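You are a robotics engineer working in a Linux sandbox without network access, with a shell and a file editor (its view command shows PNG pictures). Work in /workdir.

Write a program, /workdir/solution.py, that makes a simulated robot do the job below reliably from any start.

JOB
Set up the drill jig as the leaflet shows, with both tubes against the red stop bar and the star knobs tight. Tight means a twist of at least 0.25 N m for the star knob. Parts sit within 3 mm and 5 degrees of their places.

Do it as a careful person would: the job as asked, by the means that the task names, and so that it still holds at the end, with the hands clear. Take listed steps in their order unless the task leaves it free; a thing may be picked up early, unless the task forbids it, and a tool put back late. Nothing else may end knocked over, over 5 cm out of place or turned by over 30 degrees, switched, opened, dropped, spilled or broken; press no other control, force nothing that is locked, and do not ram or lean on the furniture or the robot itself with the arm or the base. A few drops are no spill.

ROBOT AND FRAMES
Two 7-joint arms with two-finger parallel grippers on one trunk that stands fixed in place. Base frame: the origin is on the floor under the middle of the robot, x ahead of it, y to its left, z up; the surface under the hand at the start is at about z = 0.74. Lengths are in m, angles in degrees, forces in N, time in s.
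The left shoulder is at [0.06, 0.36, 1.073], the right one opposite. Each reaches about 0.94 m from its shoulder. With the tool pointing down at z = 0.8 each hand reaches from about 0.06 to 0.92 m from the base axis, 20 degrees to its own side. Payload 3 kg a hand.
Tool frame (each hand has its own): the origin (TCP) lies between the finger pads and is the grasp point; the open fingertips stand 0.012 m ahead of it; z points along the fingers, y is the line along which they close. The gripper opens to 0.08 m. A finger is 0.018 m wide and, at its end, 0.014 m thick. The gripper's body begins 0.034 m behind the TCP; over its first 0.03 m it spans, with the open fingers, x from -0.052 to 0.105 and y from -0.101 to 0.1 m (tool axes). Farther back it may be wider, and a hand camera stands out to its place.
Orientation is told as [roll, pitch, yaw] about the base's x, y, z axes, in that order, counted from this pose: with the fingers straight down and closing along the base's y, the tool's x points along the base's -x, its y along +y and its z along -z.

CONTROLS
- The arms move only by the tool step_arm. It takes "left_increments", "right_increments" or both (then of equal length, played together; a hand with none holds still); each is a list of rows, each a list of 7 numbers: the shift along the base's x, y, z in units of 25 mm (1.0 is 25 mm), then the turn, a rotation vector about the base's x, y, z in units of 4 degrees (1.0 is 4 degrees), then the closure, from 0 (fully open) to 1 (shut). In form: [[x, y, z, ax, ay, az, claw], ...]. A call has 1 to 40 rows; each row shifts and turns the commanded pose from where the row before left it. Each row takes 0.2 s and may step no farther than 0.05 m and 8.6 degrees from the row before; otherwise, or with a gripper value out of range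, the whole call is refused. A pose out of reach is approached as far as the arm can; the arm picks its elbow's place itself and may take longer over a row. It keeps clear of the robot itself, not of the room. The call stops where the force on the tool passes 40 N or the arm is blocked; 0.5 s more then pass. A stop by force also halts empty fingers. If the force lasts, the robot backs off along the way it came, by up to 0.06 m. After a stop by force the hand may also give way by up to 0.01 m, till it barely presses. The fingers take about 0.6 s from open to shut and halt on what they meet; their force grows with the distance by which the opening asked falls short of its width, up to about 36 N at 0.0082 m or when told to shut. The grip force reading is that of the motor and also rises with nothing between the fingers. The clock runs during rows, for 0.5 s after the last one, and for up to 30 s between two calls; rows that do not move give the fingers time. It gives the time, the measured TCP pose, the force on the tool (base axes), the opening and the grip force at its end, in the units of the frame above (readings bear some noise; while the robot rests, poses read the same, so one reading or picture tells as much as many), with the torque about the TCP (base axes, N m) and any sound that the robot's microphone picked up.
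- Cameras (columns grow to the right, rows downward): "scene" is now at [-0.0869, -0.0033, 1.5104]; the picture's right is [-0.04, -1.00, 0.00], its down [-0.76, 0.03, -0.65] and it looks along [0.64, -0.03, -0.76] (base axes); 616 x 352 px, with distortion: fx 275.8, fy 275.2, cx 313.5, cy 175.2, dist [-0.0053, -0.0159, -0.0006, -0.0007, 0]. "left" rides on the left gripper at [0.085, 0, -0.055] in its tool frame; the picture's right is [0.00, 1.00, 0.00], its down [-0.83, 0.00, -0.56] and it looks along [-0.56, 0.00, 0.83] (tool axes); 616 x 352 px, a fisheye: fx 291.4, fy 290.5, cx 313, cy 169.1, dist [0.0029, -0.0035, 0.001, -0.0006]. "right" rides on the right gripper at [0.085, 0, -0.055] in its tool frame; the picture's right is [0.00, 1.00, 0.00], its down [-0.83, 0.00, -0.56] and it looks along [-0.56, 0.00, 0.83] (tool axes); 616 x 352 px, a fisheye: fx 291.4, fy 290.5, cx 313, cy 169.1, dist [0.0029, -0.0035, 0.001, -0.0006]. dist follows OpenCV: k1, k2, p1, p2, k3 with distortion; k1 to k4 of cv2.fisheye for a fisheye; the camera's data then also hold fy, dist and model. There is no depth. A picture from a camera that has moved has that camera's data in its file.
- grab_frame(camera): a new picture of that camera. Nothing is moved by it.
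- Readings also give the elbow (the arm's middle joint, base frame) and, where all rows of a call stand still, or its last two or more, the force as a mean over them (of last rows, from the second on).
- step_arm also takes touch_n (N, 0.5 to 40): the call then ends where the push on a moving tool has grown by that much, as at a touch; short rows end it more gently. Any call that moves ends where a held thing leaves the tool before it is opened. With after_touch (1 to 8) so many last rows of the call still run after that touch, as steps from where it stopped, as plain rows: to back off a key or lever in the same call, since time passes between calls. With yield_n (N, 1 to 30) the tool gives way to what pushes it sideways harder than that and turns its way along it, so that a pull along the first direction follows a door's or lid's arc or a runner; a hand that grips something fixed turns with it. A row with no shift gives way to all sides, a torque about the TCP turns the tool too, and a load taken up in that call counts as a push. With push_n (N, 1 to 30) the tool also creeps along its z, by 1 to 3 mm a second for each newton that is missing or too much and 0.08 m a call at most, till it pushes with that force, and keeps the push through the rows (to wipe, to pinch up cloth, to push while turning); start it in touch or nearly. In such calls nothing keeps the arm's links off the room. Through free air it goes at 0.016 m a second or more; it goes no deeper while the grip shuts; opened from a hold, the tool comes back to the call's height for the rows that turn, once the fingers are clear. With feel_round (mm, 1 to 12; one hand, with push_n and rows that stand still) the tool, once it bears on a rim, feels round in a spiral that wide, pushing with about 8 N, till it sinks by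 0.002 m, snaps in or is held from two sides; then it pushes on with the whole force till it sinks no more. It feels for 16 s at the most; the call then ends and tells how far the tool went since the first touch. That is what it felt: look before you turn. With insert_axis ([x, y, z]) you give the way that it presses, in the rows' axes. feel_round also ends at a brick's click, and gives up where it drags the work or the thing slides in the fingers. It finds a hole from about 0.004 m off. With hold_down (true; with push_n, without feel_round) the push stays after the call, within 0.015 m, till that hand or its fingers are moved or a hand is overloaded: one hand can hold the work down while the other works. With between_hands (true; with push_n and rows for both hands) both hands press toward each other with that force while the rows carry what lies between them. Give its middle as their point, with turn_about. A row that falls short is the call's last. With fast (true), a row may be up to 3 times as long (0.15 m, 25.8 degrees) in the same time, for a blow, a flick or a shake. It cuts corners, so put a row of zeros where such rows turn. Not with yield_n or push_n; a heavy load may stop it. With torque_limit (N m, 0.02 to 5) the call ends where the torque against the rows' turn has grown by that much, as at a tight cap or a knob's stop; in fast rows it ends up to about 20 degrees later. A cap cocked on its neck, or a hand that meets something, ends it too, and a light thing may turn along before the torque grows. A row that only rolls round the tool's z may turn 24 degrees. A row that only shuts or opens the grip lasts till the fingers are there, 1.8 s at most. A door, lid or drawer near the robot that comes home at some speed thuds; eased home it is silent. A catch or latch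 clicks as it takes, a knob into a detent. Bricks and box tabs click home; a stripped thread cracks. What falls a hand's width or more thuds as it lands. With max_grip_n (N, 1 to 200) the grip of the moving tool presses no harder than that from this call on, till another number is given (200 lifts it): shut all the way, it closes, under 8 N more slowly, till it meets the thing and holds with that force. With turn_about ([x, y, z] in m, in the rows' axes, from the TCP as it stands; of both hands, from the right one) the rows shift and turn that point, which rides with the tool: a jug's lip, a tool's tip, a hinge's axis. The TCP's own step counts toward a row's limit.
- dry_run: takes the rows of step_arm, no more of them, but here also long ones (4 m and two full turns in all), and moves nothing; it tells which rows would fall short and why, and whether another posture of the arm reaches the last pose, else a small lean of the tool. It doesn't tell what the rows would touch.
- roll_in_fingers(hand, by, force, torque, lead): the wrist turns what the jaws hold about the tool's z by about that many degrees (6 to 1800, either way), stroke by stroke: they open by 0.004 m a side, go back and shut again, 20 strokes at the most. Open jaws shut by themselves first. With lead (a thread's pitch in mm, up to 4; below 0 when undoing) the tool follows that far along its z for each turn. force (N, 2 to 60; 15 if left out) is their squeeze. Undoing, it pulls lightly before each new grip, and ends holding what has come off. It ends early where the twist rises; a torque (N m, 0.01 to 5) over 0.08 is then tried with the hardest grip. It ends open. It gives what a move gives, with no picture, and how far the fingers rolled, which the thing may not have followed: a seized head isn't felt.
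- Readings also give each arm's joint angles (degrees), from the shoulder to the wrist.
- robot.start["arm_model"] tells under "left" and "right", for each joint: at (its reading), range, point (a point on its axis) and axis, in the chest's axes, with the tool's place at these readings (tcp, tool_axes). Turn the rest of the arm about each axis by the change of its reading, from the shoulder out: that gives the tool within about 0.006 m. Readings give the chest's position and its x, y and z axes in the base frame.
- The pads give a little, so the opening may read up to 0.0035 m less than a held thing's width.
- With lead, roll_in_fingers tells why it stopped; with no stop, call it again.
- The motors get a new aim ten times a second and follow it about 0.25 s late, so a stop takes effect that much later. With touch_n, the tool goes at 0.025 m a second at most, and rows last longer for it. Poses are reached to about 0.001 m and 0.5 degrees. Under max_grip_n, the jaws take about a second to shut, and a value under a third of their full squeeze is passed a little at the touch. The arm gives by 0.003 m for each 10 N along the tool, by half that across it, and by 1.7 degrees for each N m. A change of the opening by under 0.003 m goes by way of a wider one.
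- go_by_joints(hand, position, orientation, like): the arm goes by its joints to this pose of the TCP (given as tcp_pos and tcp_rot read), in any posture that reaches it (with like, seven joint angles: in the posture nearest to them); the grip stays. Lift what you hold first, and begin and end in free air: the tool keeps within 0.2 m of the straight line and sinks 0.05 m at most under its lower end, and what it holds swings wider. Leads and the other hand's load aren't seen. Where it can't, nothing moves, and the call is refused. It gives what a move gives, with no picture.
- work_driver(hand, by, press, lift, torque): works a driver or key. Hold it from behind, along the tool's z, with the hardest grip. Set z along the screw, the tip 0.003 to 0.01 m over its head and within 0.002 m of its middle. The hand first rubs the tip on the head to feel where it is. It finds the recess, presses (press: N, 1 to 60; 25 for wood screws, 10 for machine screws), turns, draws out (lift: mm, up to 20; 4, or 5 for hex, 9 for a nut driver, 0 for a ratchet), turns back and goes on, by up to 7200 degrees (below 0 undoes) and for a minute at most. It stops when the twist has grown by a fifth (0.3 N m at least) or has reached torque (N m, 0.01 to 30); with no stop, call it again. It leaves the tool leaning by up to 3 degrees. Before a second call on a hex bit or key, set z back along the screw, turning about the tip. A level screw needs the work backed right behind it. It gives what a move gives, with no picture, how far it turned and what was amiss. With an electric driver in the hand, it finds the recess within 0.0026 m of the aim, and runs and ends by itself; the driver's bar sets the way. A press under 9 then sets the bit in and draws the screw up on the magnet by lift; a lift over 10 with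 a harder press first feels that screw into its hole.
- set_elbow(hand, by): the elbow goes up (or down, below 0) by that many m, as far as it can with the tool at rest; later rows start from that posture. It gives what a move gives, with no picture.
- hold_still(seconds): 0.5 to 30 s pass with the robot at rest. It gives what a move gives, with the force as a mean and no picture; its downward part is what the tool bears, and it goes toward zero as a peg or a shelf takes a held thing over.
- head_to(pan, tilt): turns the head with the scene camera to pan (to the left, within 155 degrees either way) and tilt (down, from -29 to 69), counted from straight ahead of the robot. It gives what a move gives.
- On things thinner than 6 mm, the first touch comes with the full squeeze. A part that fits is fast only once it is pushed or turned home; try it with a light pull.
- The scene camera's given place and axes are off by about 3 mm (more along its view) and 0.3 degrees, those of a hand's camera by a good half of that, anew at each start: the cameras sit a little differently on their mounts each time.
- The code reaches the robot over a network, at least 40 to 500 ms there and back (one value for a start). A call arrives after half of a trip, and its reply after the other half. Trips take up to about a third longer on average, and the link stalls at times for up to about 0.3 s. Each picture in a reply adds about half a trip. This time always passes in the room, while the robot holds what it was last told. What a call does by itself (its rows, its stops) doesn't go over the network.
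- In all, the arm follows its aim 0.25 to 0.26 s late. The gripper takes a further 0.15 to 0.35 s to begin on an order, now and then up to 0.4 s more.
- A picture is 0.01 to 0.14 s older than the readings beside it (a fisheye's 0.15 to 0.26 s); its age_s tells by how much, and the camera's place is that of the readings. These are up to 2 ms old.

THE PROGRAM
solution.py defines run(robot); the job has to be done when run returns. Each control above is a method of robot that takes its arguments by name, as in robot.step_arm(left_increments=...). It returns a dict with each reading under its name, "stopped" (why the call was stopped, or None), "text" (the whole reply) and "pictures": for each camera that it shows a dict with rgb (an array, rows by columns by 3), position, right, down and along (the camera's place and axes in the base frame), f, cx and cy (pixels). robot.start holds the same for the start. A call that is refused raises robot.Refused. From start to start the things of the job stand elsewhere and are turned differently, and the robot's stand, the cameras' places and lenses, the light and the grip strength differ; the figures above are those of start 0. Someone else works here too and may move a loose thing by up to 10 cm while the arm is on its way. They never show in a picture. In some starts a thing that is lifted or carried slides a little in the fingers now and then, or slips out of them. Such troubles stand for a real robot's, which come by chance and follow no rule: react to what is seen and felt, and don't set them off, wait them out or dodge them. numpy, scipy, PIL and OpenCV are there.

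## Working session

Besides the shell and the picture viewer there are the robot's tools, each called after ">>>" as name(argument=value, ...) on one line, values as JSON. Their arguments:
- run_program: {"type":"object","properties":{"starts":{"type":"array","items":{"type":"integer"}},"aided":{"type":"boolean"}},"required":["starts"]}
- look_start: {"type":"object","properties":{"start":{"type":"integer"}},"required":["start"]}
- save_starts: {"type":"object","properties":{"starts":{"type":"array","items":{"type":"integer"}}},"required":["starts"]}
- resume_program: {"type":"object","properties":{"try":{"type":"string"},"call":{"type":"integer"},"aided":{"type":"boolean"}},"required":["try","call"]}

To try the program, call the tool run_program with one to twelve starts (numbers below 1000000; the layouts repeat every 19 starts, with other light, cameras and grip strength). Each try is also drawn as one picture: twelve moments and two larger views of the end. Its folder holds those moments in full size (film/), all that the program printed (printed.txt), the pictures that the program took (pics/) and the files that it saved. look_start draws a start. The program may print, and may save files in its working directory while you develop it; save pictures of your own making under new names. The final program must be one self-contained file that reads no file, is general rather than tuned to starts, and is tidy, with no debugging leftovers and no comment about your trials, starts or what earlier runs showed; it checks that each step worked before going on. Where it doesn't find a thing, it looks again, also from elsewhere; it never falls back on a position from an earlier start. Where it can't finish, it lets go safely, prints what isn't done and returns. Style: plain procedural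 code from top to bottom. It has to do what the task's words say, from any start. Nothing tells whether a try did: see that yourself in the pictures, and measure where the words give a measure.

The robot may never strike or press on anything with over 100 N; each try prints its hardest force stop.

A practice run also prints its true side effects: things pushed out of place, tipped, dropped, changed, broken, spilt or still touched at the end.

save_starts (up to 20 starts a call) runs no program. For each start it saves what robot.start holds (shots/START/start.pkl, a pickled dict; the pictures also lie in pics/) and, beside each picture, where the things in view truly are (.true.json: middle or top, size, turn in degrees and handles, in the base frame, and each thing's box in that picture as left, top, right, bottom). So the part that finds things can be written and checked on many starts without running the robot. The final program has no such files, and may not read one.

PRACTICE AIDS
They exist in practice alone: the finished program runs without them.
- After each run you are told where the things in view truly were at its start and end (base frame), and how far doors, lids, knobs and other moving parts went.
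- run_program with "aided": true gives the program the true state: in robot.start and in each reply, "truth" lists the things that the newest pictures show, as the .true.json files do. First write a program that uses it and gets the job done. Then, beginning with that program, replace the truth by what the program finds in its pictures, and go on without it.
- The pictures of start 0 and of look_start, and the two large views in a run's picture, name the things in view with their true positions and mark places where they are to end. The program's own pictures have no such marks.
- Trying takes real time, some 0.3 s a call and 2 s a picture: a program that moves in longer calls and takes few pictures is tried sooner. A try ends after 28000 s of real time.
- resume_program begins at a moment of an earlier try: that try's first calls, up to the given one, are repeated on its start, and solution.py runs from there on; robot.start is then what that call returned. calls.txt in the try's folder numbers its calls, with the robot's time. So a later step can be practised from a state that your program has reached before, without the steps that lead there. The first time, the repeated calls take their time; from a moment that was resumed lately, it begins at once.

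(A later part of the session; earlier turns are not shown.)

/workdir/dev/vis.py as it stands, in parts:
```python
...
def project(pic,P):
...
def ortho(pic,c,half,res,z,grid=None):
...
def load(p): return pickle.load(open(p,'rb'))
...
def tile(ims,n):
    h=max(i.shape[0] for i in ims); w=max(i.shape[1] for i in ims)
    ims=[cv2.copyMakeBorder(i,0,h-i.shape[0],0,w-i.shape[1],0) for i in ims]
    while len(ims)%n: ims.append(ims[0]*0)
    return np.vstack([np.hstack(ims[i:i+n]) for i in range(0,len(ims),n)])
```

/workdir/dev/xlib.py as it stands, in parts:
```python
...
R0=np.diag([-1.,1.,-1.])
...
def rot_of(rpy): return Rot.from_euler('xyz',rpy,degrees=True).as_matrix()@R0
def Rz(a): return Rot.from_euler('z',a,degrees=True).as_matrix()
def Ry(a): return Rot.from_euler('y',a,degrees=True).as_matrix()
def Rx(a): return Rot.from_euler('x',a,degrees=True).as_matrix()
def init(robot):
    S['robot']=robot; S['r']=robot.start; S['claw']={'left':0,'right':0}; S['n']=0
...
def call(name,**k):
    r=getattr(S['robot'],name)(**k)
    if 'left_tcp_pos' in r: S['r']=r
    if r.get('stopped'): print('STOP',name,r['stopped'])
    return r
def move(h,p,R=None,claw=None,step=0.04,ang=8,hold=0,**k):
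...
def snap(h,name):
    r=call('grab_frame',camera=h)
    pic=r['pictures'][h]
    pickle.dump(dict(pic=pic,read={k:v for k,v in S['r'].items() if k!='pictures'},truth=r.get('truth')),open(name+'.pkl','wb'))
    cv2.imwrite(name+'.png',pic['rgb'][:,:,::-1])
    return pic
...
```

```bash
cd /workdir; cat > dev/fit.py <<'EOF'
import numpy as np, cv2
from scipy.spatial.transform import Rotation as Rot
from scipy.optimize import least_squares
from vis import *
from xlib import rot_of, Rz, Rx, Ry
MM=1e-3
def prism(outline,lo,hi,axis=2,smooth=False):
    o=np.array(outline,float)
    if np.sum(o[:,0]*np.roll(o[:,1],-1)-o[:,1]*np.roll(o[:,0],-1))<0: o=o[::-1]
    E=np.roll(np.eye(3),2-axis,axis=0)
    a=np.c_[o,np.full(len(o),lo)]@E*MM; b=np.c_[o,np.full(len(o),hi)]@E*MM
    t=np.roll(a,-1,0)-a; n=np.cross(t,E[2]); n/=np.linalg.norm(n,axis=1)[:,None]
    edges=[]
    for i in range(len(o)):
        edges+= [(a[i],a[i]+t[i],n[i],-E[2],0),(b[i],b[i]+t[i],n[i],E[2],0),(a[i],b[i],n[i],n[i-1],smooth)]
    N=np.vstack([n,-E[2],E[2]]); d=np.r_[np.sum(n*a,1),-lo*MM,hi*MM]
    return dict(edges=edges,N=N,d=d)
def box(x0,x1,y0,y1,z0,z1): return prism([(x0,y0),(x1,y0),(x1,y1),(x0,y1)],z0,z1)
def circ(x,y,r,n=24): a=np.arange(n)*2*np.pi/n; return np.c_[x+r*np.cos(a),y+r*np.sin(a)]
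def cyl(x,y,r,lo,hi,axis=2,n=32): return prism(circ(x,y,r,n),lo,hi,axis,True)
def ring(x,y,r,z,axis=2,sign=1):
    E=np.roll(np.eye(3),2-axis,axis=0); p=np.c_[circ(x,y,r),np.full(24,z)]@E*MM
    return dict(edges=[(p[i-1],p[i],sign*E[2],sign*E[2],0) for i in range(24)])
def model(solids,step=2,counts=None):
    P=[];cs=[];k=0
    for s in solids:
        for a,b,n1,n2,sm in s['edges']:
            L=np.linalg.norm(b-a); n=counts[k] if counts else max(1,int(round(L/MM/step))); cs.append(n); k+=1
            for u in (np.arange(n)+.5)/n: P.append(np.r_[a+u*(b-a),(b-a)/L,n1,n2,sm])
    P=np.array(P)
    return dict(p=P[:,:3],t=P[:,3:6],n1=P[:,6:9],n2=P[:,9:12],sm=P[:,12]>0,solids=[s for s in solids if 'N' in s],counts=cs)
def hidden(solids,eye,p):
    out=np.zeros(len(p),bool); v=eye-p; v/=np.linalg.norm(v,axis=1)[:,None]
    for s in solids:
        num=(s['d']-0.15*MM)-p@s['N'].T; den=v@s['N'].T; den[np.abs(den)<1e-9]=1e-9; q=num/den
        out|= np.maximum(np.where(den<0,q,-1).max(1),0)<np.where(den>0,q,9).min(1)
    return out
def visible(m,R,t,pic):
    eye=R.T@(pic['position']-t); v=eye-m['p']; f1=np.sum(v*m['n1'],1)>0; f2=np.sum(v*m['n2'],1)>0
    i=np.nonzero(np.where(m['sm'],f1!=f2,f1|f2))[0]
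    return i[~hidden(m['solids'],eye,m['p'][i])]
def finger_mask(uv):
    u=np.abs(uv[:,0]-313); v=uv[:,1]
    return (uv[:,0]<8)|(uv[:,0]>608)|(v<6)|(v>345)|((v>236)&(u>95))|(np.hypot(u,v-169)>300)
def match(pic,P,T,reach,floor=4):
    uv=project(pic,P); d=project(pic,P+T*2e-4)-uv; d/=np.linalg.norm(d,axis=1)[:,None]+1e-12; n=np.c_[-d[:,1],d[:,0]]
    s=np.arange(-reach-1,reach+1.01,0.5); img=pic['rgb'].astype(np.float32)
    prof=0
    for k in (-1,0,1):
        q=(uv[:,None]+s[None,:,None]*n[:,None]+k*d[:,None]).astype(np.float32)
        prof=prof+cv2.remap(img,q[...,0],q[...,1],cv2.INTER_CUBIC)/3
    g=np.linalg.norm(prof[:,2:]-prof[:,:-2],axis=2); s=s[1:-1]
    pk=(g[:,1:-1]>=g[:,2:])&(g[:,1:-1]>=g[:,:-2])
    sc=g[:,1:-1]*pk*np.exp(-0.5*(s[1:-1]/reach)**2); j=sc.argmax(1)+1; r=np.arange(len(P))
    a,b,c=g[r,j-1],g[r,j],g[r,j+1]; off=s[j]+0.25*np.clip((a-c)/(a-2*b+c-1e-6),-1,1)
    ok=(sc.max(1)>floor)&~finger_mask(uv)
    return uv+off[:,None]*n,n,np.minimum(b/20,1)*ok
def with_mount(d,h,e):
    R=rot_of(d['read'][h+'_tcp_rot']); p=dict(d['pic']); 
    p['position']=np.asarray(p['position'])+R@e[:3]*MM
    Q=R@Rot.from_rotvec(e[3:6],degrees=True).as_matrix()@R.T
    for k in ('right','down','along'): p[k]=Q@p[k]
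    return p
def draw(pic,P,s=3,col=(0,255,0),pad=15,im=None):
    uv=project(pic,P); 
    im=cv2.resize((255*(pic['rgb'][:,:,::-1]/255.)**0.7).astype(np.uint8),None,fx=s,fy=s,interpolation=cv2.INTER_CUBIC)
    for u,v in (uv+.5)*s-.5: 
        if 0<=u<im.shape[1]-1 and 0<=v<im.shape[0]-1: im[int(round(v)),int(round(u))]=col
    lo=np.maximum((uv.min(0)-pad)*s,0).astype(int); hi=((uv.max(0)+pad)*s).astype(int)
    return np.ascontiguousarray(im[lo[1]:hi[1],lo[0]:hi[0]][::-1,::-1])
def bundle(views,h,build,x0,free,reaches=(6,4,2.5,2,1.5),step=2,prior={}):
    """x0: dict of parameters (x,y,z,yaw,e0..e5, dims)"""
    x=dict(x0)
    for reach in reaches:
        m=model(build(x),step); counts=m['counts']; obs=[]
        def pose(x): return Rz(x['yaw'])@Ry(x.get('pitch',0))@Rx(x.get('roll',0)),np.array([x['x'],x['y'],x['z']])*MM
        def pics(x): return [with_mount(d,h,np.array([x['e%d'%i] for i in range(6)])) for d in views]
        R,t=pose(x)
        for pic in pics(x):
            i=visible(m,R,t,pic); q,n,w=match(pic,m['p'][i]@R.T+t,m['t'][i]@R.T,reach); k=w>0
            obs.append((i[k],q[k],n[k],w[k]))
        def res(v,split=False):
            y=dict(x); y.update(zip(free,v)); m=model(build(y),step,counts); R,t=pose(y)
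            r=[np.sum((project(pic,m['p'][i]@R.T+t)-q)*n,1)*np.sqrt(w) for pic,(i,q,n,w) in zip(pics(y),obs)]
            return r if split else np.concatenate(r+[[(y[k]-x0[k])*w for k,w in prior.items()]])
        sol=least_squares(res,[x[k] for k in free],loss='cauchy',f_scale=max(0.3,reach/6),diff_step=None,max_nfev=8,x_scale=1.0)
        x.update(zip(free,sol.x))
    print({k:round(float(x[k]),2) for k in free}); print('med res',[round(float(np.median(np.abs(r))),2) for r in res(sol.x,True)])
    m=model(build(x),step); R,t=pose(x)
    return x,[draw(p,m['p'][visible(m,R,t,p)]@R.T+t) for p in pics(x)]
E0={'e%d'%i:0. for i in range(6)}
EOF
cat > dev/t3.py <<'EOF'
import sys; sys.path.insert(0,'dev')
from fit import *
V=[load('runs/006_start3/cal%d.pkl'%i) for i in range(10)]
def build(x): 
    s=box(-x['a'],x['a'],-x['b'],x['b'],-15,0); s['edges']=[e for e in s['edges'] if e[0][2]>-1e-4 and e[1][2]>-1e-4 or True]
    return [box(-x['a'],x['a'],-x['b'],x['b'],-x['c'],0)]
x0=dict(E0,x=470,y=50,z=755,yaw=0,a=80,b=145,c=15)
x,ims=bundle(V,'left',build,x0,list(x0),step=5)
pickle.dump(x,open('dev/cal3.pkl','wb'))
e=np.array([x['e%d'%i] for i in range(6)])
V2=[load('runs/004_start3/%s.pkl'%n) for n in 'plate_top plate_topL plate_topR plate_obM plate_sideL plate_sideS'.split()]
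x2,_=bundle(V2,'left',build,x,['x','y','z','yaw'],step=5)
cv2.imwrite('my/a.png',tile([ortho(with_mount(V2[k],'left',e),(0.47,y),(0.09,0.075),0.00022,0.764,0.01) for k,y in((1,0.13),(2,-0.03))],2))
EOF
time python3 dev/t3.py
```

```text
{'e0': -3.4, 'e1': 0.15, 'e2': 1.77, 'e3': -0.11, 'e4': -0.06, 'e5': -0.0, 'x': 468.47, 'y': 51.24, 'z': 755.33, 'yaw': 0.11, 'a': 79.64, 'b': 144.43, 'c': -0.25}
med res [0.34, 0.32, 0.36, 0.15, 0.54, 0.33, 0.25, 0.25, 0.16, 0.09]
{'x': 468.54, 'y': 51.26, 'z': 754.7, 'yaw': 0.14}
med res [0.26, 0.47, 0.4, 0.18, 0.3, 0.28]
real	0m3.546s
user	0m5.118s
sys	0m0.209s
```

View /workdir/my/a.png

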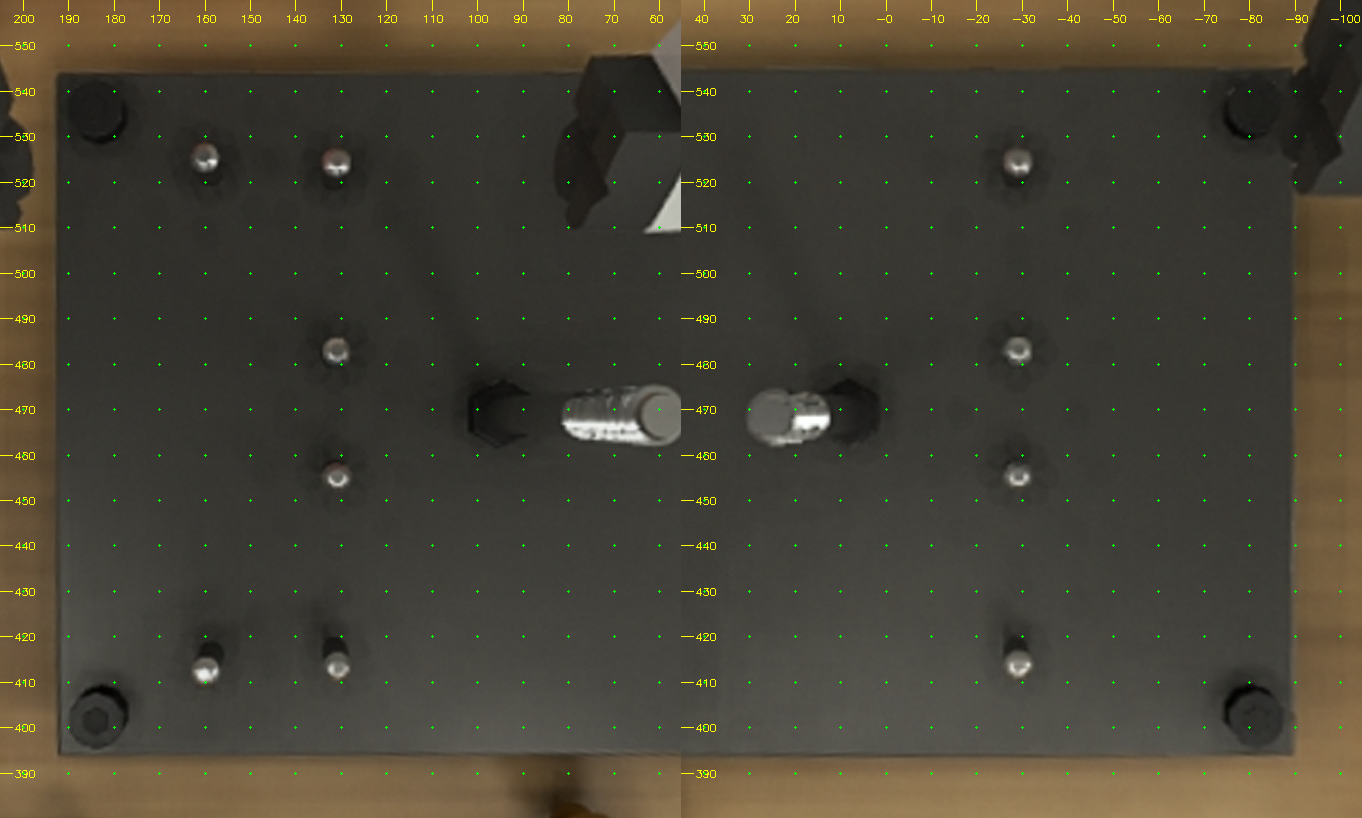

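```bash
cd /workdir; sed -i "s/    for k in ('right','down','along'): p\[k\]=Q@p\[k\]/    for k in ('right','down','along'): p[k]=Q@p[k]\n    if len(e)>6: p['f']=p['f']+e[6]; p['fy']=p['fy']+e[6]+e[10]; p['cx']=p['cx']+e[7]; p['cy']=p['cy']+e[8]; p['dist']=p['dist']+np.array([e[9]*0.01,0,0,0])/; s/for i in range(6)\])) for d in views/for i in range(11)])) for d in views/; s/^E0=.*/E0={'e%d'%i:0. for i in range(11)}/" dev/fit.py
cat > dev/t3.py <<'EOF'
import sys; sys.path.insert(0,'dev')
from fit import *
V=[load('runs/006_start3/cal%d.pkl'%i) for i in range(10)]
V+=[load('runs/004_start3/%s.pkl'%n) for n in 'plate_top plate_topL plate_topR plate_obM plate_sideL plate_sideS'.split()]
def build(x): 
    return [box(-x['a'],x['a'],-x['b'],x['b'],-x['c'],0)]
x0=dict(E0,x=468.5,y=51,z=755,yaw=0,a=80,b=145,c=15,e0=-3,e2=1.5,pitch=0,roll=0)
base=['x','y','z','yaw','e0','e1','e2','e3','e4','e5','a','b']
x,ims=bundle(V,'left',build,x0,base,step=5,reaches=(4,3,2,1.5))
x,ims=bundle(V,'left',build,x,base+['c','pitch','roll'],step=5,reaches=(2,1.5))
x,ims=bundle(V,'left',build,x,base+['c','pitch','roll','e6','e7','e8','e9','e10'],step=5,reaches=(2,1.5))
for v in V:
    print(v['read']['left_tcp_pos'],v['read']['left_tcp_rot'],v['read']['chest position'])
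    bundle([v],'left',build,x,['x','y','z','yaw'],step=5,reaches=(2,1.5))
cv2.imwrite('my/a.png',tile([ims[1],ims[14]],1))
EOF
time python3 dev/t3.py | grep -v "^med res \[....\]"
```

```text
{'x': 468.48, 'y': 51.24, 'z': 754.43, 'yaw': 0.06, 'e0': -3.5, 'e1': 0.19, 'e2': 2.59, 'e3': -0.12, 'e4': -0.06, 'e5': 0.02, 'a': 79.62, 'b': 144.41}
med res [0.39, 0.25, 0.37, 0.18, 0.55, 0.43, 0.21, 0.27, 0.21, 0.22, 0.22, 0.25, 0.34, 0.19, 0.3, 0.32]
{'x': 468.5, 'y': 51.21, 'z': 754.47, 'yaw': 0.06, 'e0': -3.48, 'e1': 0.2, 'e2': 2.54, 'e3': -0.12, 'e4': -0.06, 'e5': 0.03, 'a': 79.63, 'b': 144.4, 'c': 15.25, 'pitch': 0.04, 'roll': 0.01}
med res [0.39, 0.26, 0.39, 0.18, 0.55, 0.42, 0.21, 0.27, 0.17, 0.22, 0.23, 0.25, 0.32, 0.2, 0.32, 0.33]
{'x': 468.51, 'y': 51.19, 'z': 754.39, 'yaw': 0.05, 'e0': -2.82, 'e1': 0.19, 'e2': 1.92, 'e3': 0.02, 'e4': -0.2, 'e5': 0.11, 'a': 79.75, 'b': 144.57, 'c': 15.3, 'pitch': 0.03, 'roll': 0.02, 'e6': 0.47, 'e7': -0.84, 'e8': 0.47, 'e9': 0.11, 'e10': 0.55}
med res [0.41, 0.31, 0.38, 0.17, 0.54, 0.43, 0.23, 0.33, 0.17, 0.24, 0.19, 0.28, 0.3, 0.19, 0.26, 0.29]
[0.506, 0.0491, 0.921] [0.1, 34.2, 0.0] [0.0, -0.0001, 1.073]
{'x': 468.04, 'y': 51.86, 'z': 754.34, 'yaw': 0.24}
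[0.4127, 0.0512, 0.916] [-0.3, -0.4, 0.3] [-0.0001, -0.0001, 1.073]
{'x': 468.77, 'y': 51.1, 'z': 754.43, 'yaw': 0.01}
[0.4531, 0.0206, 0.9229] [0.1, 10.2, 59.7] [0.0, -0.0001, 1.073]
{'x': 468.59, 'y': 50.38, 'z': 754.9, 'yaw': -0.01}
[0.4528, 0.0778, 0.9236] [0.3, 10.0, -60.1] [0.0, -0.0001, 1.073]
{'x': 468.44, 'y': 51.44, 'z': 754.74, 'yaw': 0.11}
med res [0.1]
[0.5006, 0.1029, 0.9153] [-0.2, -0.1, -119.8] [-0.0001, -0.0001, 1.073]
{'x': 468.76, 'y': 50.32, 'z': 754.74, 'yaw': -0.04}
[0.5306, 0.0506, 0.9143] [-0.2, 0.1, -179.9] [-0.0001, -0.0001, 1.073]
{'x': 467.8, 'y': 50.65, 'z': 753.6, 'yaw': 0.31}
med res [0.2]
[0.4714, 0.1512, 0.8737] [0.1, -0.1, -89.8] [-0.0001, -0.0001, 1.073]
{'x': 468.39, 'y': 51.11, 'z': 754.4, 'yaw': 0.03}
[0.4699, 0.0125, 0.873] [0.0, 0.2, -90.4] [-0.0001, -0.0001, 1.073]
{'x': 468.61, 'y': 51.64, 'z': 754.98, 'yaw': 0.04}
[0.4356, 0.1222, 0.8756] [-0.1, -0.4, -0.2] [-0.0001, -0.0001, 1.073]
{'x': 468.41, 'y': 51.19, 'z': 754.38, 'yaw': -0.02}
[0.4371, -0.0209, 0.8716] [0.3, 0.2, 0.3] [-0.0001, -0.0002, 1.073]
{'x': 468.53, 'y': 51.21, 'z': 754.55, 'yaw': 0.06}
[0.5089, 0.05, 0.9218] [-0.1, 33.8, -0.2] [-0.0001, -0.0001, 1.073]
{'x': 468.53, 'y': 51.09, 'z': 754.38, 'yaw': -0.04}
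[0.5084, 0.1393, 0.821] [0.1, 34.2, -0.1] [-0.0001, -0.0001, 1.073]
{'x': 468.53, 'y': 51.62, 'z': 754.47, 'yaw': 0.06}
[0.5096, -0.0205, 0.8434] [-0.3, 34.1, -0.3] [-0.0001, -0.0001, 1.073]
{'x': 468.61, 'y': 51.38, 'z': 754.65, 'yaw': 0.13}
[0.4362, 0.0414, 0.8634] [-0.1, -14.7, 0.0] [-0.0001, -0.0001, 1.073]
{'x': 468.57, 'y': 51.08, 'z': 754.15, 'yaw': 0.08}
[0.4699, 0.17, 0.8369] [0.3, -19.8, -90.0] [0.0, -0.0001, 1.073]
{'x': 468.79, 'y': 50.93, 'z': 753.93, 'yaw': 0.09}
[0.469, 0.1145, 0.8647] [0.3, -20.3, -90.0] [0.0, -0.0001, 1.073]
{'x': 468.5, 'y': 50.71, 'z': 754.07, 'yaw': 0.09}
real	0m8.952s
user	0m12.590s
sys	0m0.153s
```

```bash
cd /workdir; cat dev/xlib.py > solution.py; cat >> solution.py <<'EOF'
def run(robot):
    init(robot)
    move('right',[0.40,-0.45,1.1])
    h='left'
    move(h,[0.44,0.16,0.9],R0)
    move(h,[0.44,0.16,0.85],R0,hold=3)
    c=np.zeros(3); log=[]
    steps=[[0,0,0]]*2+[[0,0.3,0]]*7+[[0,-0.3,0]]*7+[[0.3,0,0]]*6+[[-0.3,0,0]]*6+[[20,0,0],[-20,0,0],[0,20,0],[0,-20,0],[0,0,20],[0,0,-20],[0,0,0],[-20,0,0],[20,0,0],[0,0,0]]
    for i,s in enumerate(steps):
        c+=s
        call('step_arm',left_increments=[[v/25 for v in s]+[0]*4])
        snap(h,'s%d'%i); log.append(c.copy())
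    pickle.dump(log,open('log.pkl','wb'))
EOF
```

```text
(no output)
```

>>> run_program(starts=[3])

```text
start 3: the program ran to its end; ended at 40 s after 79 calls; force stops 0; side effects: none; picture: runs/007_start3/film.png
truly, at the start (base frame, m): tube saddle middle [0.34, 0.2, 0.755], turned -180.0 degrees; tube saddle middle [0.449, 0.465, 0.755], turned 62.0 degrees; tube saddle middle [0.276, 0.353, 0.755], turned 37.0 degrees; tube saddle middle [0.438, 0.259, 0.755], turned 46.0 degrees; stop bar middle [0.617, 0.186, 0.762], turned -161.0 degrees; undrilled tube middle [0.49, -0.25, 0.77], turned -90.0 degrees; undrilled tube middle [0.55, -0.25, 0.77], turned -90.0 degrees; clamp strap middle [0.357, 0.377, 0.748], turned 168.0 degrees; drill bush middle [0.616, 0.038, 0.751], turned -170.0 degrees; drill bush middle [0.316, -0.021, 0.751], turned -114.0 degrees; clamp strap middle [0.57, 0.391, 0.748], turned 177.0 degrees; drill bush middle [0.365, 0.069, 0.751], turned 112.0 degrees; drill bush middle [0.294, 0.048, 0.751], turned -5.0 degrees; star knob middle [0.304, -0.253, 0.758], turned 9.0 degrees; star knob middle [0.284, -0.36, 0.758], turned -10.0 degrees; leaflet middle [0.778, 0.102, 0.873], turned -96.0 degrees
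truly, at the end (base frame, m): tube saddle middle [0.34, 0.2, 0.755], turned -180.0 degrees; tube saddle middle [0.449, 0.465, 0.755], turned 62.0 degrees; tube saddle middle [0.276, 0.353, 0.755], turned 37.0 degrees; tube saddle middle [0.438, 0.259, 0.755], turned 46.0 degrees; stop bar middle [0.617, 0.186, 0.762], turned -161.0 degrees; undrilled tube middle [0.49, -0.25, 0.77], turned -90.0 degrees; undrilled tube middle [0.55, -0.25, 0.77], turned -90.0 degrees; clamp strap middle [0.357, 0.377, 0.748], turned 168.0 degrees; drill bush middle [0.616, 0.038, 0.751], turned -170.0 degrees; drill bush middle [0.316, -0.021, 0.751], turned -114.0 degrees; clamp strap middle [0.57, 0.391, 0.748], turned 177.0 degrees; drill bush middle [0.365, 0.069, 0.751], turned 112.0 degrees; drill bush middle [0.294, 0.048, 0.751], turned -5.0 degrees; star knob middle [0.304, -0.253, 0.758], turned 9.0 degrees; star knob middle [0.284, -0.36, 0.758], turned -10.0 degrees; leaflet middle [0.778, 0.102, 0.873], turned -96.0 degrees
```

```bash
cd /workdir; cat > dev/t4.py <<'EOF'
import sys,glob; sys.path.insert(0,'dev')
from fit import *
D=sorted(glob.glob('runs/0*'))[-1]+'/'
log=load(D+'log.pkl'); V=[load(D+'s%d.pkl'%i) for i in range(len(log))]
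e=np.array([-3.5,0.2,2.55,-0.12,-0.06,0.02])
def g(v,z,c,half): return cv2.cvtColor(ortho(with_mount(v,'left',e),c,half,0.0004,z),cv2.COLOR_BGR2GRAY).astype(np.float32)
for v,c in zip(V,log):
    a=g(V[0],0.7545,(0.44,0.16),(0.055,0.055)); b=g(v,0.7545,(0.44,0.16),(0.055,0.055))
    _,W=cv2.findTransformECC(a,b,np.eye(2,3,dtype=np.float32),cv2.MOTION_TRANSLATION,(3,100,1e-6),None,5)
    err=np.array([W[1,2],W[0,2]])*0.4
    rd=(np.array(v['read']['left_tcp_pos'])-V[0]['read']['left_tcp_pos'])*1000
    print(np.round(c,1),'read',np.round(rd,1),v['read']['left_tcp_rot'],'true-read',np.round(err,2),v['read']['left_joint angles'],v['pic']['age_s'])
EOF
python3 dev/t4.py
```

```text
[0. 0. 0.] read [0. 0. 0.] [0.0, 0.0, 0.0] true-read [-0.  0.] [9.1, 6.8, 17.6, 150.7, -5.3, 22.9, 31.5] 0.222
[0. 0. 0.] read [0. 0. 0.] [0.0, 0.0, 0.0] true-read [-0.03  0.03] [9.1, 6.8, 17.6, 150.7, -5.3, 22.9, 31.5] 0.201
[0.  0.3 0. ] read [0. 0. 0.] [0.0, 0.0, 0.0] true-read [-0.02  0.02] [9.1, 6.8, 17.6, 150.7, -5.3, 22.9, 31.5] 0.223
[0.  0.6 0. ] read [ 0.9  0.1 -0.2] [0.0, 0.0, 0.1] true-read [ 0.06 -0.14] [9.0, 6.9, 17.5, 150.5, -5.3, 23.0, 31.5] 0.215
[0.  0.9 0. ] read [ 0.8  0.1 -0.1] [0.0, 0.0, 0.0] true-read [ 0.01 -0.11] [9.1, 6.9, 17.5, 150.5, -5.4, 23.0, 31.5] 0.206
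[0.  1.2 0. ] read [ 0.1  0.  -0.1] [0.0, 0.0, 0.0] true-read [-0.19 -0.18] [9.1, 6.8, 17.6, 150.7, -5.3, 22.9, 31.5] 0.208
[0.  1.5 0. ] read [ 0.2  0.  -0.1] [0.0, 0.0, 0.0] true-read [-0.26 -0.14] [9.1, 6.8, 17.6, 150.7, -5.3, 22.9, 31.5] 0.21
[0.  1.8 0. ] read [-0.1  1.3  0. ] [0.0, 0.0, 0.1] true-read [-0.16  0.01] [9.0, 6.7, 17.6, 150.8, -5.2, 22.9, 31.3] 0.202
[0.  2.1 0. ] read [-0.1  1.2  0. ] [0.0, 0.0, 0.0] true-read [-0.21  0.06] [9.0, 6.7, 17.6, 150.8, -5.2, 22.9, 31.3] 0.213
[0.  1.8 0. ] read [-0.1  1.2 -0.1] [0.0, 0.0, 0.0] true-read [-0.14  0.05] [9.0, 6.7, 17.6, 150.8, -5.2, 22.9, 31.3] 0.225
[0.  1.5 0. ] read [-0.1  0.   0.1] [0.0, 0.0, 0.0] true-read [-0.14  0.19] [9.1, 6.8, 17.6, 150.7, -5.3, 22.9, 31.5] 0.227
[0.  1.2 0. ] read [-0.1  0.1  0.1] [0.0, 0.0, 0.0] true-read [-0.17  0.19] [9.1, 6.8, 17.6, 150.7, -5.3, 22.9, 31.5] 0.205
[0.  0.9 0. ] read [-0.1  0.1  0.2] [0.0, 0.0, 0.0] true-read [-0.15  0.18] [9.1, 6.8, 17.6, 150.7, -5.3, 22.9, 31.5] 0.231
[0.  0.6 0. ] read [-0.1  0.1  0.1] [0.0, 0.0, 0.0] true-read [-0.17  0.17] [9.1, 6.8, 17.6, 150.7, -5.3, 22.9, 31.5] 0.209
[0.  0.3 0. ] read [ 0.  -1.2 -1. ] [0.0, 0.0, 0.0] true-read [-0.22 -0.12] [9.2, 7.1, 17.6, 150.6, -5.5, 22.8, 31.8] 0.221
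[ 0. -0.  0.] read [ 0.  -1.1 -0.9] [0.0, 0.0, 0.0] true-read [-0.1  -0.09] [9.2, 7.1, 17.6, 150.6, -5.5, 22.8, 31.8] 0.199
[ 0.3 -0.   0. ] read [ 0.  -1.1 -1. ] [0.0, 0.0, 0.0] true-read [-0.11 -0.09] [9.2, 7.1, 17.6, 150.6, -5.5, 22.8, 31.8] 0.211
[ 0.6 -0.   0. ] read [ 1.2 -0.9  0. ] [0.0, 0.0, 0.1] true-read [ 0.18 -0.33] [9.1, 7.0, 17.6, 150.4, -5.4, 23.0, 31.6] 0.213
[ 0.9 -0.   0. ] read [ 1.1 -0.9 -0.1] [0.0, 0.0, 0.0] true-read [-0.01 -0.19] [9.1, 7.0, 17.6, 150.4, -5.4, 23.0, 31.6] 0.215
[ 1.2 -0.   0. ] read [ 1.2 -0.9 -0.1] [0.0, 0.0, 0.0] true-read [ 0.01 -0.2 ] [9.1, 7.0, 17.6, 150.4, -5.4, 23.0, 31.6] 0.216
[ 1.5 -0.   0. ] read [ 1.1 -0.9 -0.1] [0.0, 0.0, 0.0] true-read [-0.01 -0.2 ] [9.1, 7.0, 17.6, 150.4, -5.4, 23.0, 31.6] 0.228
[ 1.8 -0.   0. ] read [ 1.8 -0.8 -0.1] [0.0, 0.0, 0.1] true-read [-0.1   0.02] [9.1, 7.1, 17.5, 150.3, -5.5, 23.1, 31.6] 0.23
[ 1.5 -0.   0. ] read [ 1.7 -0.8 -0.1] [0.0, 0.0, 0.0] true-read [-0.19  0.06] [9.1, 7.1, 17.5, 150.3, -5.5, 23.0, 31.6] 0.232
[ 1.2 -0.   0. ] read [ 1.3 -0.9 -0.2] [0.0, 0.0, 0.0] true-read [-0.41 -0.14] [9.1, 7.0, 17.5, 150.4, -5.4, 23.0, 31.6] 0.2
[ 0.9 -0.   0. ] read [ 1.3 -0.8 -0.3] [0.0, 0.0, 0.0] true-read [0.09 0.06] [9.1, 7.0, 17.5, 150.4, -5.4, 23.0, 31.6] 0.212
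[ 0.6 -0.   0. ] read [ 0.2 -0.8 -0.1] [0.0, 0.0, 0.0] true-read [ 0.04 -0.12] [9.2, 6.9, 17.6, 150.6, -5.4, 22.9, 31.6] 0.204
[ 0.3 -0.   0. ] read [ 0.3 -0.8 -0.1] [0.0, 0.0, 0.0] true-read [ 0.11 -0.14] [9.2, 6.9, 17.6, 150.5, -5.4, 22.9, 31.6] 0.206
[-0. -0.  0.] read [ 0.3 -0.8 -0.1] [0.0, 0.0, 0.0] true-read [ 0.12 -0.15] [9.2, 6.9, 17.6, 150.5, -5.4, 22.9, 31.6] 0.207
[20. -0.  0.] read [20.2 -0.1  0.4] [0.0, 0.1, 0.1] true-read [1.33 0.35] [8.7, 9.0, 16.7, 147.2, -6.2, 24.3, 31.0] 0.219
[ 0. -0.  0.] read [ 0.1 -0.7  0.4] [0.0, -0.1, 0.0] true-read [-0.    0.16] [9.3, 6.8, 17.5, 150.7, -5.3, 22.9, 31.6] 0.221
[ 0. 20.  0.] read [ 0.2 18.8  1. ] [-0.1, 0.0, 0.0] true-read [0.61 0.83] [7.6, 5.6, 16.9, 152.2, -4.0, 22.5, 28.2] 0.223
[0. 0. 0.] read [ 0.9 -2.2 -0.2] [0.1, 0.0, 0.0] true-read [-0.85  0.08] [9.5, 7.0, 17.4, 150.3, -5.6, 23.1, 31.9] 0.225
[ 0.  0. 20.] read [ 0.7 -1.9 20.5] [0.0, 0.0, 0.1] true-read [ 0.63 -0.34] [9.1, 3.3, 18.4, 150.6, -2.3, 26.3, 29.6] 0.203
[0. 0. 0.] read [ 0.6 -1.5  0.1] [0.0, 0.0, 0.0] true-read [-0.37  0.31] [9.3, 6.9, 17.5, 150.4, -5.4, 23.0, 31.7] 0.215
[0. 0. 0.] read [ 0.6 -1.3  0.1] [0.0, 0.0, 0.1] true-read [ 0.01 -0.25] [9.3, 6.9, 17.5, 150.5, -5.3, 23.0, 31.6] 0.217
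[-20.   0.   0.] read [-19.7  -1.5   0.1] [0.0, -0.1, 0.1] true-read [-0.26 -0.08] [9.9, 4.7, 18.4, 153.8, -4.1, 21.7, 32.2] 0.218
[0. 0. 0.] read [-0.2 -1.4 -0.5] [0.0, 0.1, 0.0] true-read [ 0.32 -0.01] [9.4, 7.0, 17.5, 150.5, -5.3, 23.0, 31.7] 0.23
[0. 0. 0.] read [-0.2 -1.4 -0.4] [0.0, 0.0, 0.1] true-read [ 0.14 -0.11] [9.4, 6.9, 17.5, 150.6, -5.3, 22.9, 31.7] 0.232
```

```bash
cd /workdir; cat > dev/t5.py <<'EOF'
import sys; sys.path.insert(0,'dev')
from fit import *
L=lambda s:[load('runs/004_start3/%s.pkl'%n) for n in s.split()]
E=dict(E0,e0=-3.5,e1=0.2,e2=2.0,e3=-0.12,e4=-0.06,e5=0.02)
out=[]
def saddle(x):
    w,l,h,v,f=x['w'],x['l'],x['h'],x['v'],x['f']
    s=[prism([(0,0),(l,0),(l,h),(l-f,h),(0,v)],-w,w,0),prism([(0,0),(-l,0),(-l,h),(-l+f,h),(0,v)],-w,w,0)]
    for k in (1,-1): s+=[cyl(0,k*x['e'],x['r'],0,x['eh']),ring(0,k*x['e'],x['ri'],x['eh'])]
    return s
x0=dict(E,x=339,y=201,z=740,yaw=0,w=12,l=15,h=30,v=16,f=1.5,e=20.75,r=6.75,eh=8,ri=3.7)
x,ims=bundle(L('saddle_top saddle_a saddle_b saddle_c'),'left',saddle,x0,'x y z yaw'.split(),reaches=(6,4,3))
x,ims=bundle(L('saddle_top saddle_a saddle_b saddle_c'),'left',saddle,x,'x y z yaw w l h v e r eh ri'.split(),reaches=(3,2,2)); out+=ims
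def strap(x):
    w,l,h,f=x['w'],x['l'],x['h'],x['f']
    return [box(-w,w,-l,l,f,h),ring(0,0,x['r0'],h),ring(0,x['e'],x['r1'],h),ring(0,-x['e'],x['r1'],h)]+[prism([(s*a,0),(s*b,0),(s*c,f),(s*a,f)],-w,w,0) for s in (1,-1) for a,b,c in ((l,x['e']+x['g0'],x['e']+x['g1']),(2*x['e']-l,x['e']-x['g0'],x['e']-x['g1']))]
x0=dict(E,x=569,y=392,z=740,yaw=-3,w=13,l=49,h=16,f=4,e=35,r0=4.3,r1=6.2,g0=10.5,g1=5.5)
x,ims=bundle(L('strap_a strap_b'),'left',strap,x0,'x y z yaw'.split(),reaches=(6,4,3))
x,ims=bundle(L('strap_a strap_b'),'left',strap,x,'x y z yaw w l h f e r0 r1 g0 g1'.split(),reaches=(3,2,2)); out+=ims
x,ims=bundle(L('strap_top'),'left',strap,dict(x,x=356,y=378,yaw=-12),'x y z yaw'.split(),reaches=(6,4,3))
x,ims=bundle(L('strap_top'),'left',strap,x,'x y yaw w l e r0 r1'.split(),reaches=(3,2))
def bar(x):
    s=[box(-x['w'],x['w'],-x['l'],x['l'],0,x['h'])]
    for k in (1,-1): s+=[cyl(0,k*x['e'],x['r'],0,x['eh']),ring(0,k*x['e'],3.7,x['eh'])]
    return s
x0=dict(E,x=616,y=187,z=740,yaw=19,w=8,l=50,h=45,e=56,r=6.7,eh=8)
x,ims=bundle(L('bar_top bar_a'),'left',bar,x0,'x y z yaw'.split(),reaches=(8,6,4,3))
x,ims=bundle(L('bar_top bar_a'),'left',bar,x,'x y z yaw w l h e r eh'.split(),reaches=(3,2,2)); out+=ims[1:]
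def bush(x): return [cyl(0,0,x['r'],x['s'],x['h']),cyl(0,0,x['rs'],0,x['s'])]
x0=dict(E0,x=316,y=-21,z=740,yaw=0,r=9,h=23,s=10,rs=6)
x,ims=bundle(L('bush_a'),'right',bush,x0,'x y'.split(),reaches=(8,6,4,3))
x,ims=bundle(L('bush_a'),'right',bush,x,'x y r h s rs'.split(),reaches=(3,2,2),prior={'h':10}); out+=ims
def plate(x):
    s=[box(-80,80,-145,145,-15,0)]
    for y in (x['s0'],x['s1']): s+=[cyl(0,y,x['sr'],0,x['sh']),]
    for px,py in [(a*b,c) for a in (1,-1) for b,c in ((x['p0'],x['py0']),(x['p1'],x['py0']),(x['p0'],x['py1']),(x['p1'],x['py1']),(x['p2'],x['py2']))]: s+=[cyl(px,py,x['pr'],0,x['ph'],n=16)]
    return s
x0=dict(E,x=468.5,y=51.2,z=755,yaw=0.05,s0=43,s1=-43,sr=4,sh=68,p0=14,p1=55.5,p2=56,py0=80,py1=-80,py2=109,pr=3,ph=9)
V=L('plate_topL plate_topR plate_obM plate_sideL plate_sideS')+[load('runs/006_start3/cal%d.pkl'%i) for i in (6,7,8,9)]
x,ims=bundle(V,'left',plate,x0,'x y z yaw s0 s1 sh'.split(),reaches=(6,4,3),step=3)
x,ims=bundle(V,'left',plate,x,'x y z yaw s0 s1 sh sr p0 p1 p2 py0 py1 py2 pr ph'.split(),reaches=(2,1.5),step=3)
cv2.imwrite('my/a.png',tile([tile(out[:4]+out[-1:],5),tile(out[4:-1],3),tile([ims[2][:520,150:1300],ims[3][:520,200:800]],2)[:,:1750]],1))
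EOF
time python3 dev/t5.py
```

```text
{'x': 338.25, 'y': 200.66, 'z': 739.59, 'yaw': 0.57}
med res [0.51, 0.49, 0.92, 0.44]
{'x': 338.22, 'y': 200.69, 'z': 739.75, 'yaw': 0.53, 'w': 11.9, 'l': 14.93, 'h': 29.4, 'v': 16.88, 'e': 20.99, 'r': 6.67, 'eh': 7.87, 'ri': 3.5}
med res [0.53, 0.38, 0.6, 0.31]
{'x': 569.05, 'y': 391.44, 'z': 739.21, 'yaw': -3.48}
med res [0.28, 0.19]
{'x': 569.02, 'y': 391.47, 'z': 739.66, 'yaw': -3.49, 'w': 12.99, 'l': 49.0, 'h': 15.58, 'f': 3.91, 'e': 34.09, 'r0': 4.29, 'r1': 6.25, 'g0': 10.65, 'g1': 6.56}
med res [0.19, 0.12]
{'x': 355.5, 'y': 378.13, 'z': 739.87, 'yaw': -12.33}
med res [0.18]
{'x': 355.5, 'y': 378.13, 'yaw': -12.33, 'w': 12.94, 'l': 49.05, 'e': 34.09, 'r0': 4.26, 'r1': 6.32}
med res [0.16]
{'x': 615.47, 'y': 187.37, 'z': 738.89, 'yaw': 18.66}
med res [0.31, 0.57]
{'x': 615.34, 'y': 187.37, 'z': 740.57, 'yaw': 18.62, 'w': 7.94, 'l': 49.77, 'h': 43.3, 'e': 55.3, 'r': 7.09, 'eh': 7.66}
med res [0.3, 0.18]
{'x': 315.14, 'y': -24.52}
med res [0.6]
{'x': 315.04, 'y': -24.73, 'r': 9.23, 'h': 23.01, 's': 12.57, 'rs': 5.66}
med res [0.3]
{'x': 468.86, 'y': 50.7, 'z': 754.56, 'yaw': 0.09, 's0': 42.64, 's1': -41.73, 'sh': 69.43}
med res [0.62, 0.67, 0.55, 0.63, 0.74, 0.62, 0.5, 0.51, 0.73]
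{'x': 468.87, 'y': 50.99, 'z': 754.48, 'yaw': 0.06, 's0': 42.3, 's1': -41.98, 'sh': 69.53, 'sr': 3.83, 'p0': 13.58, 'p1': 54.68, 'p2': 55.61, 'py0': 80.03, 'py1': -80.39, 'py2': 108.61, 'pr': 2.53, 'ph': 11.07}
med res [0.39, 0.42, 0.31, 0.55, 0.56, 0.54, 0.35, 0.33, 0.44]
real	0m26.063s
user	0m31.565s
sys	0m0.156s
```

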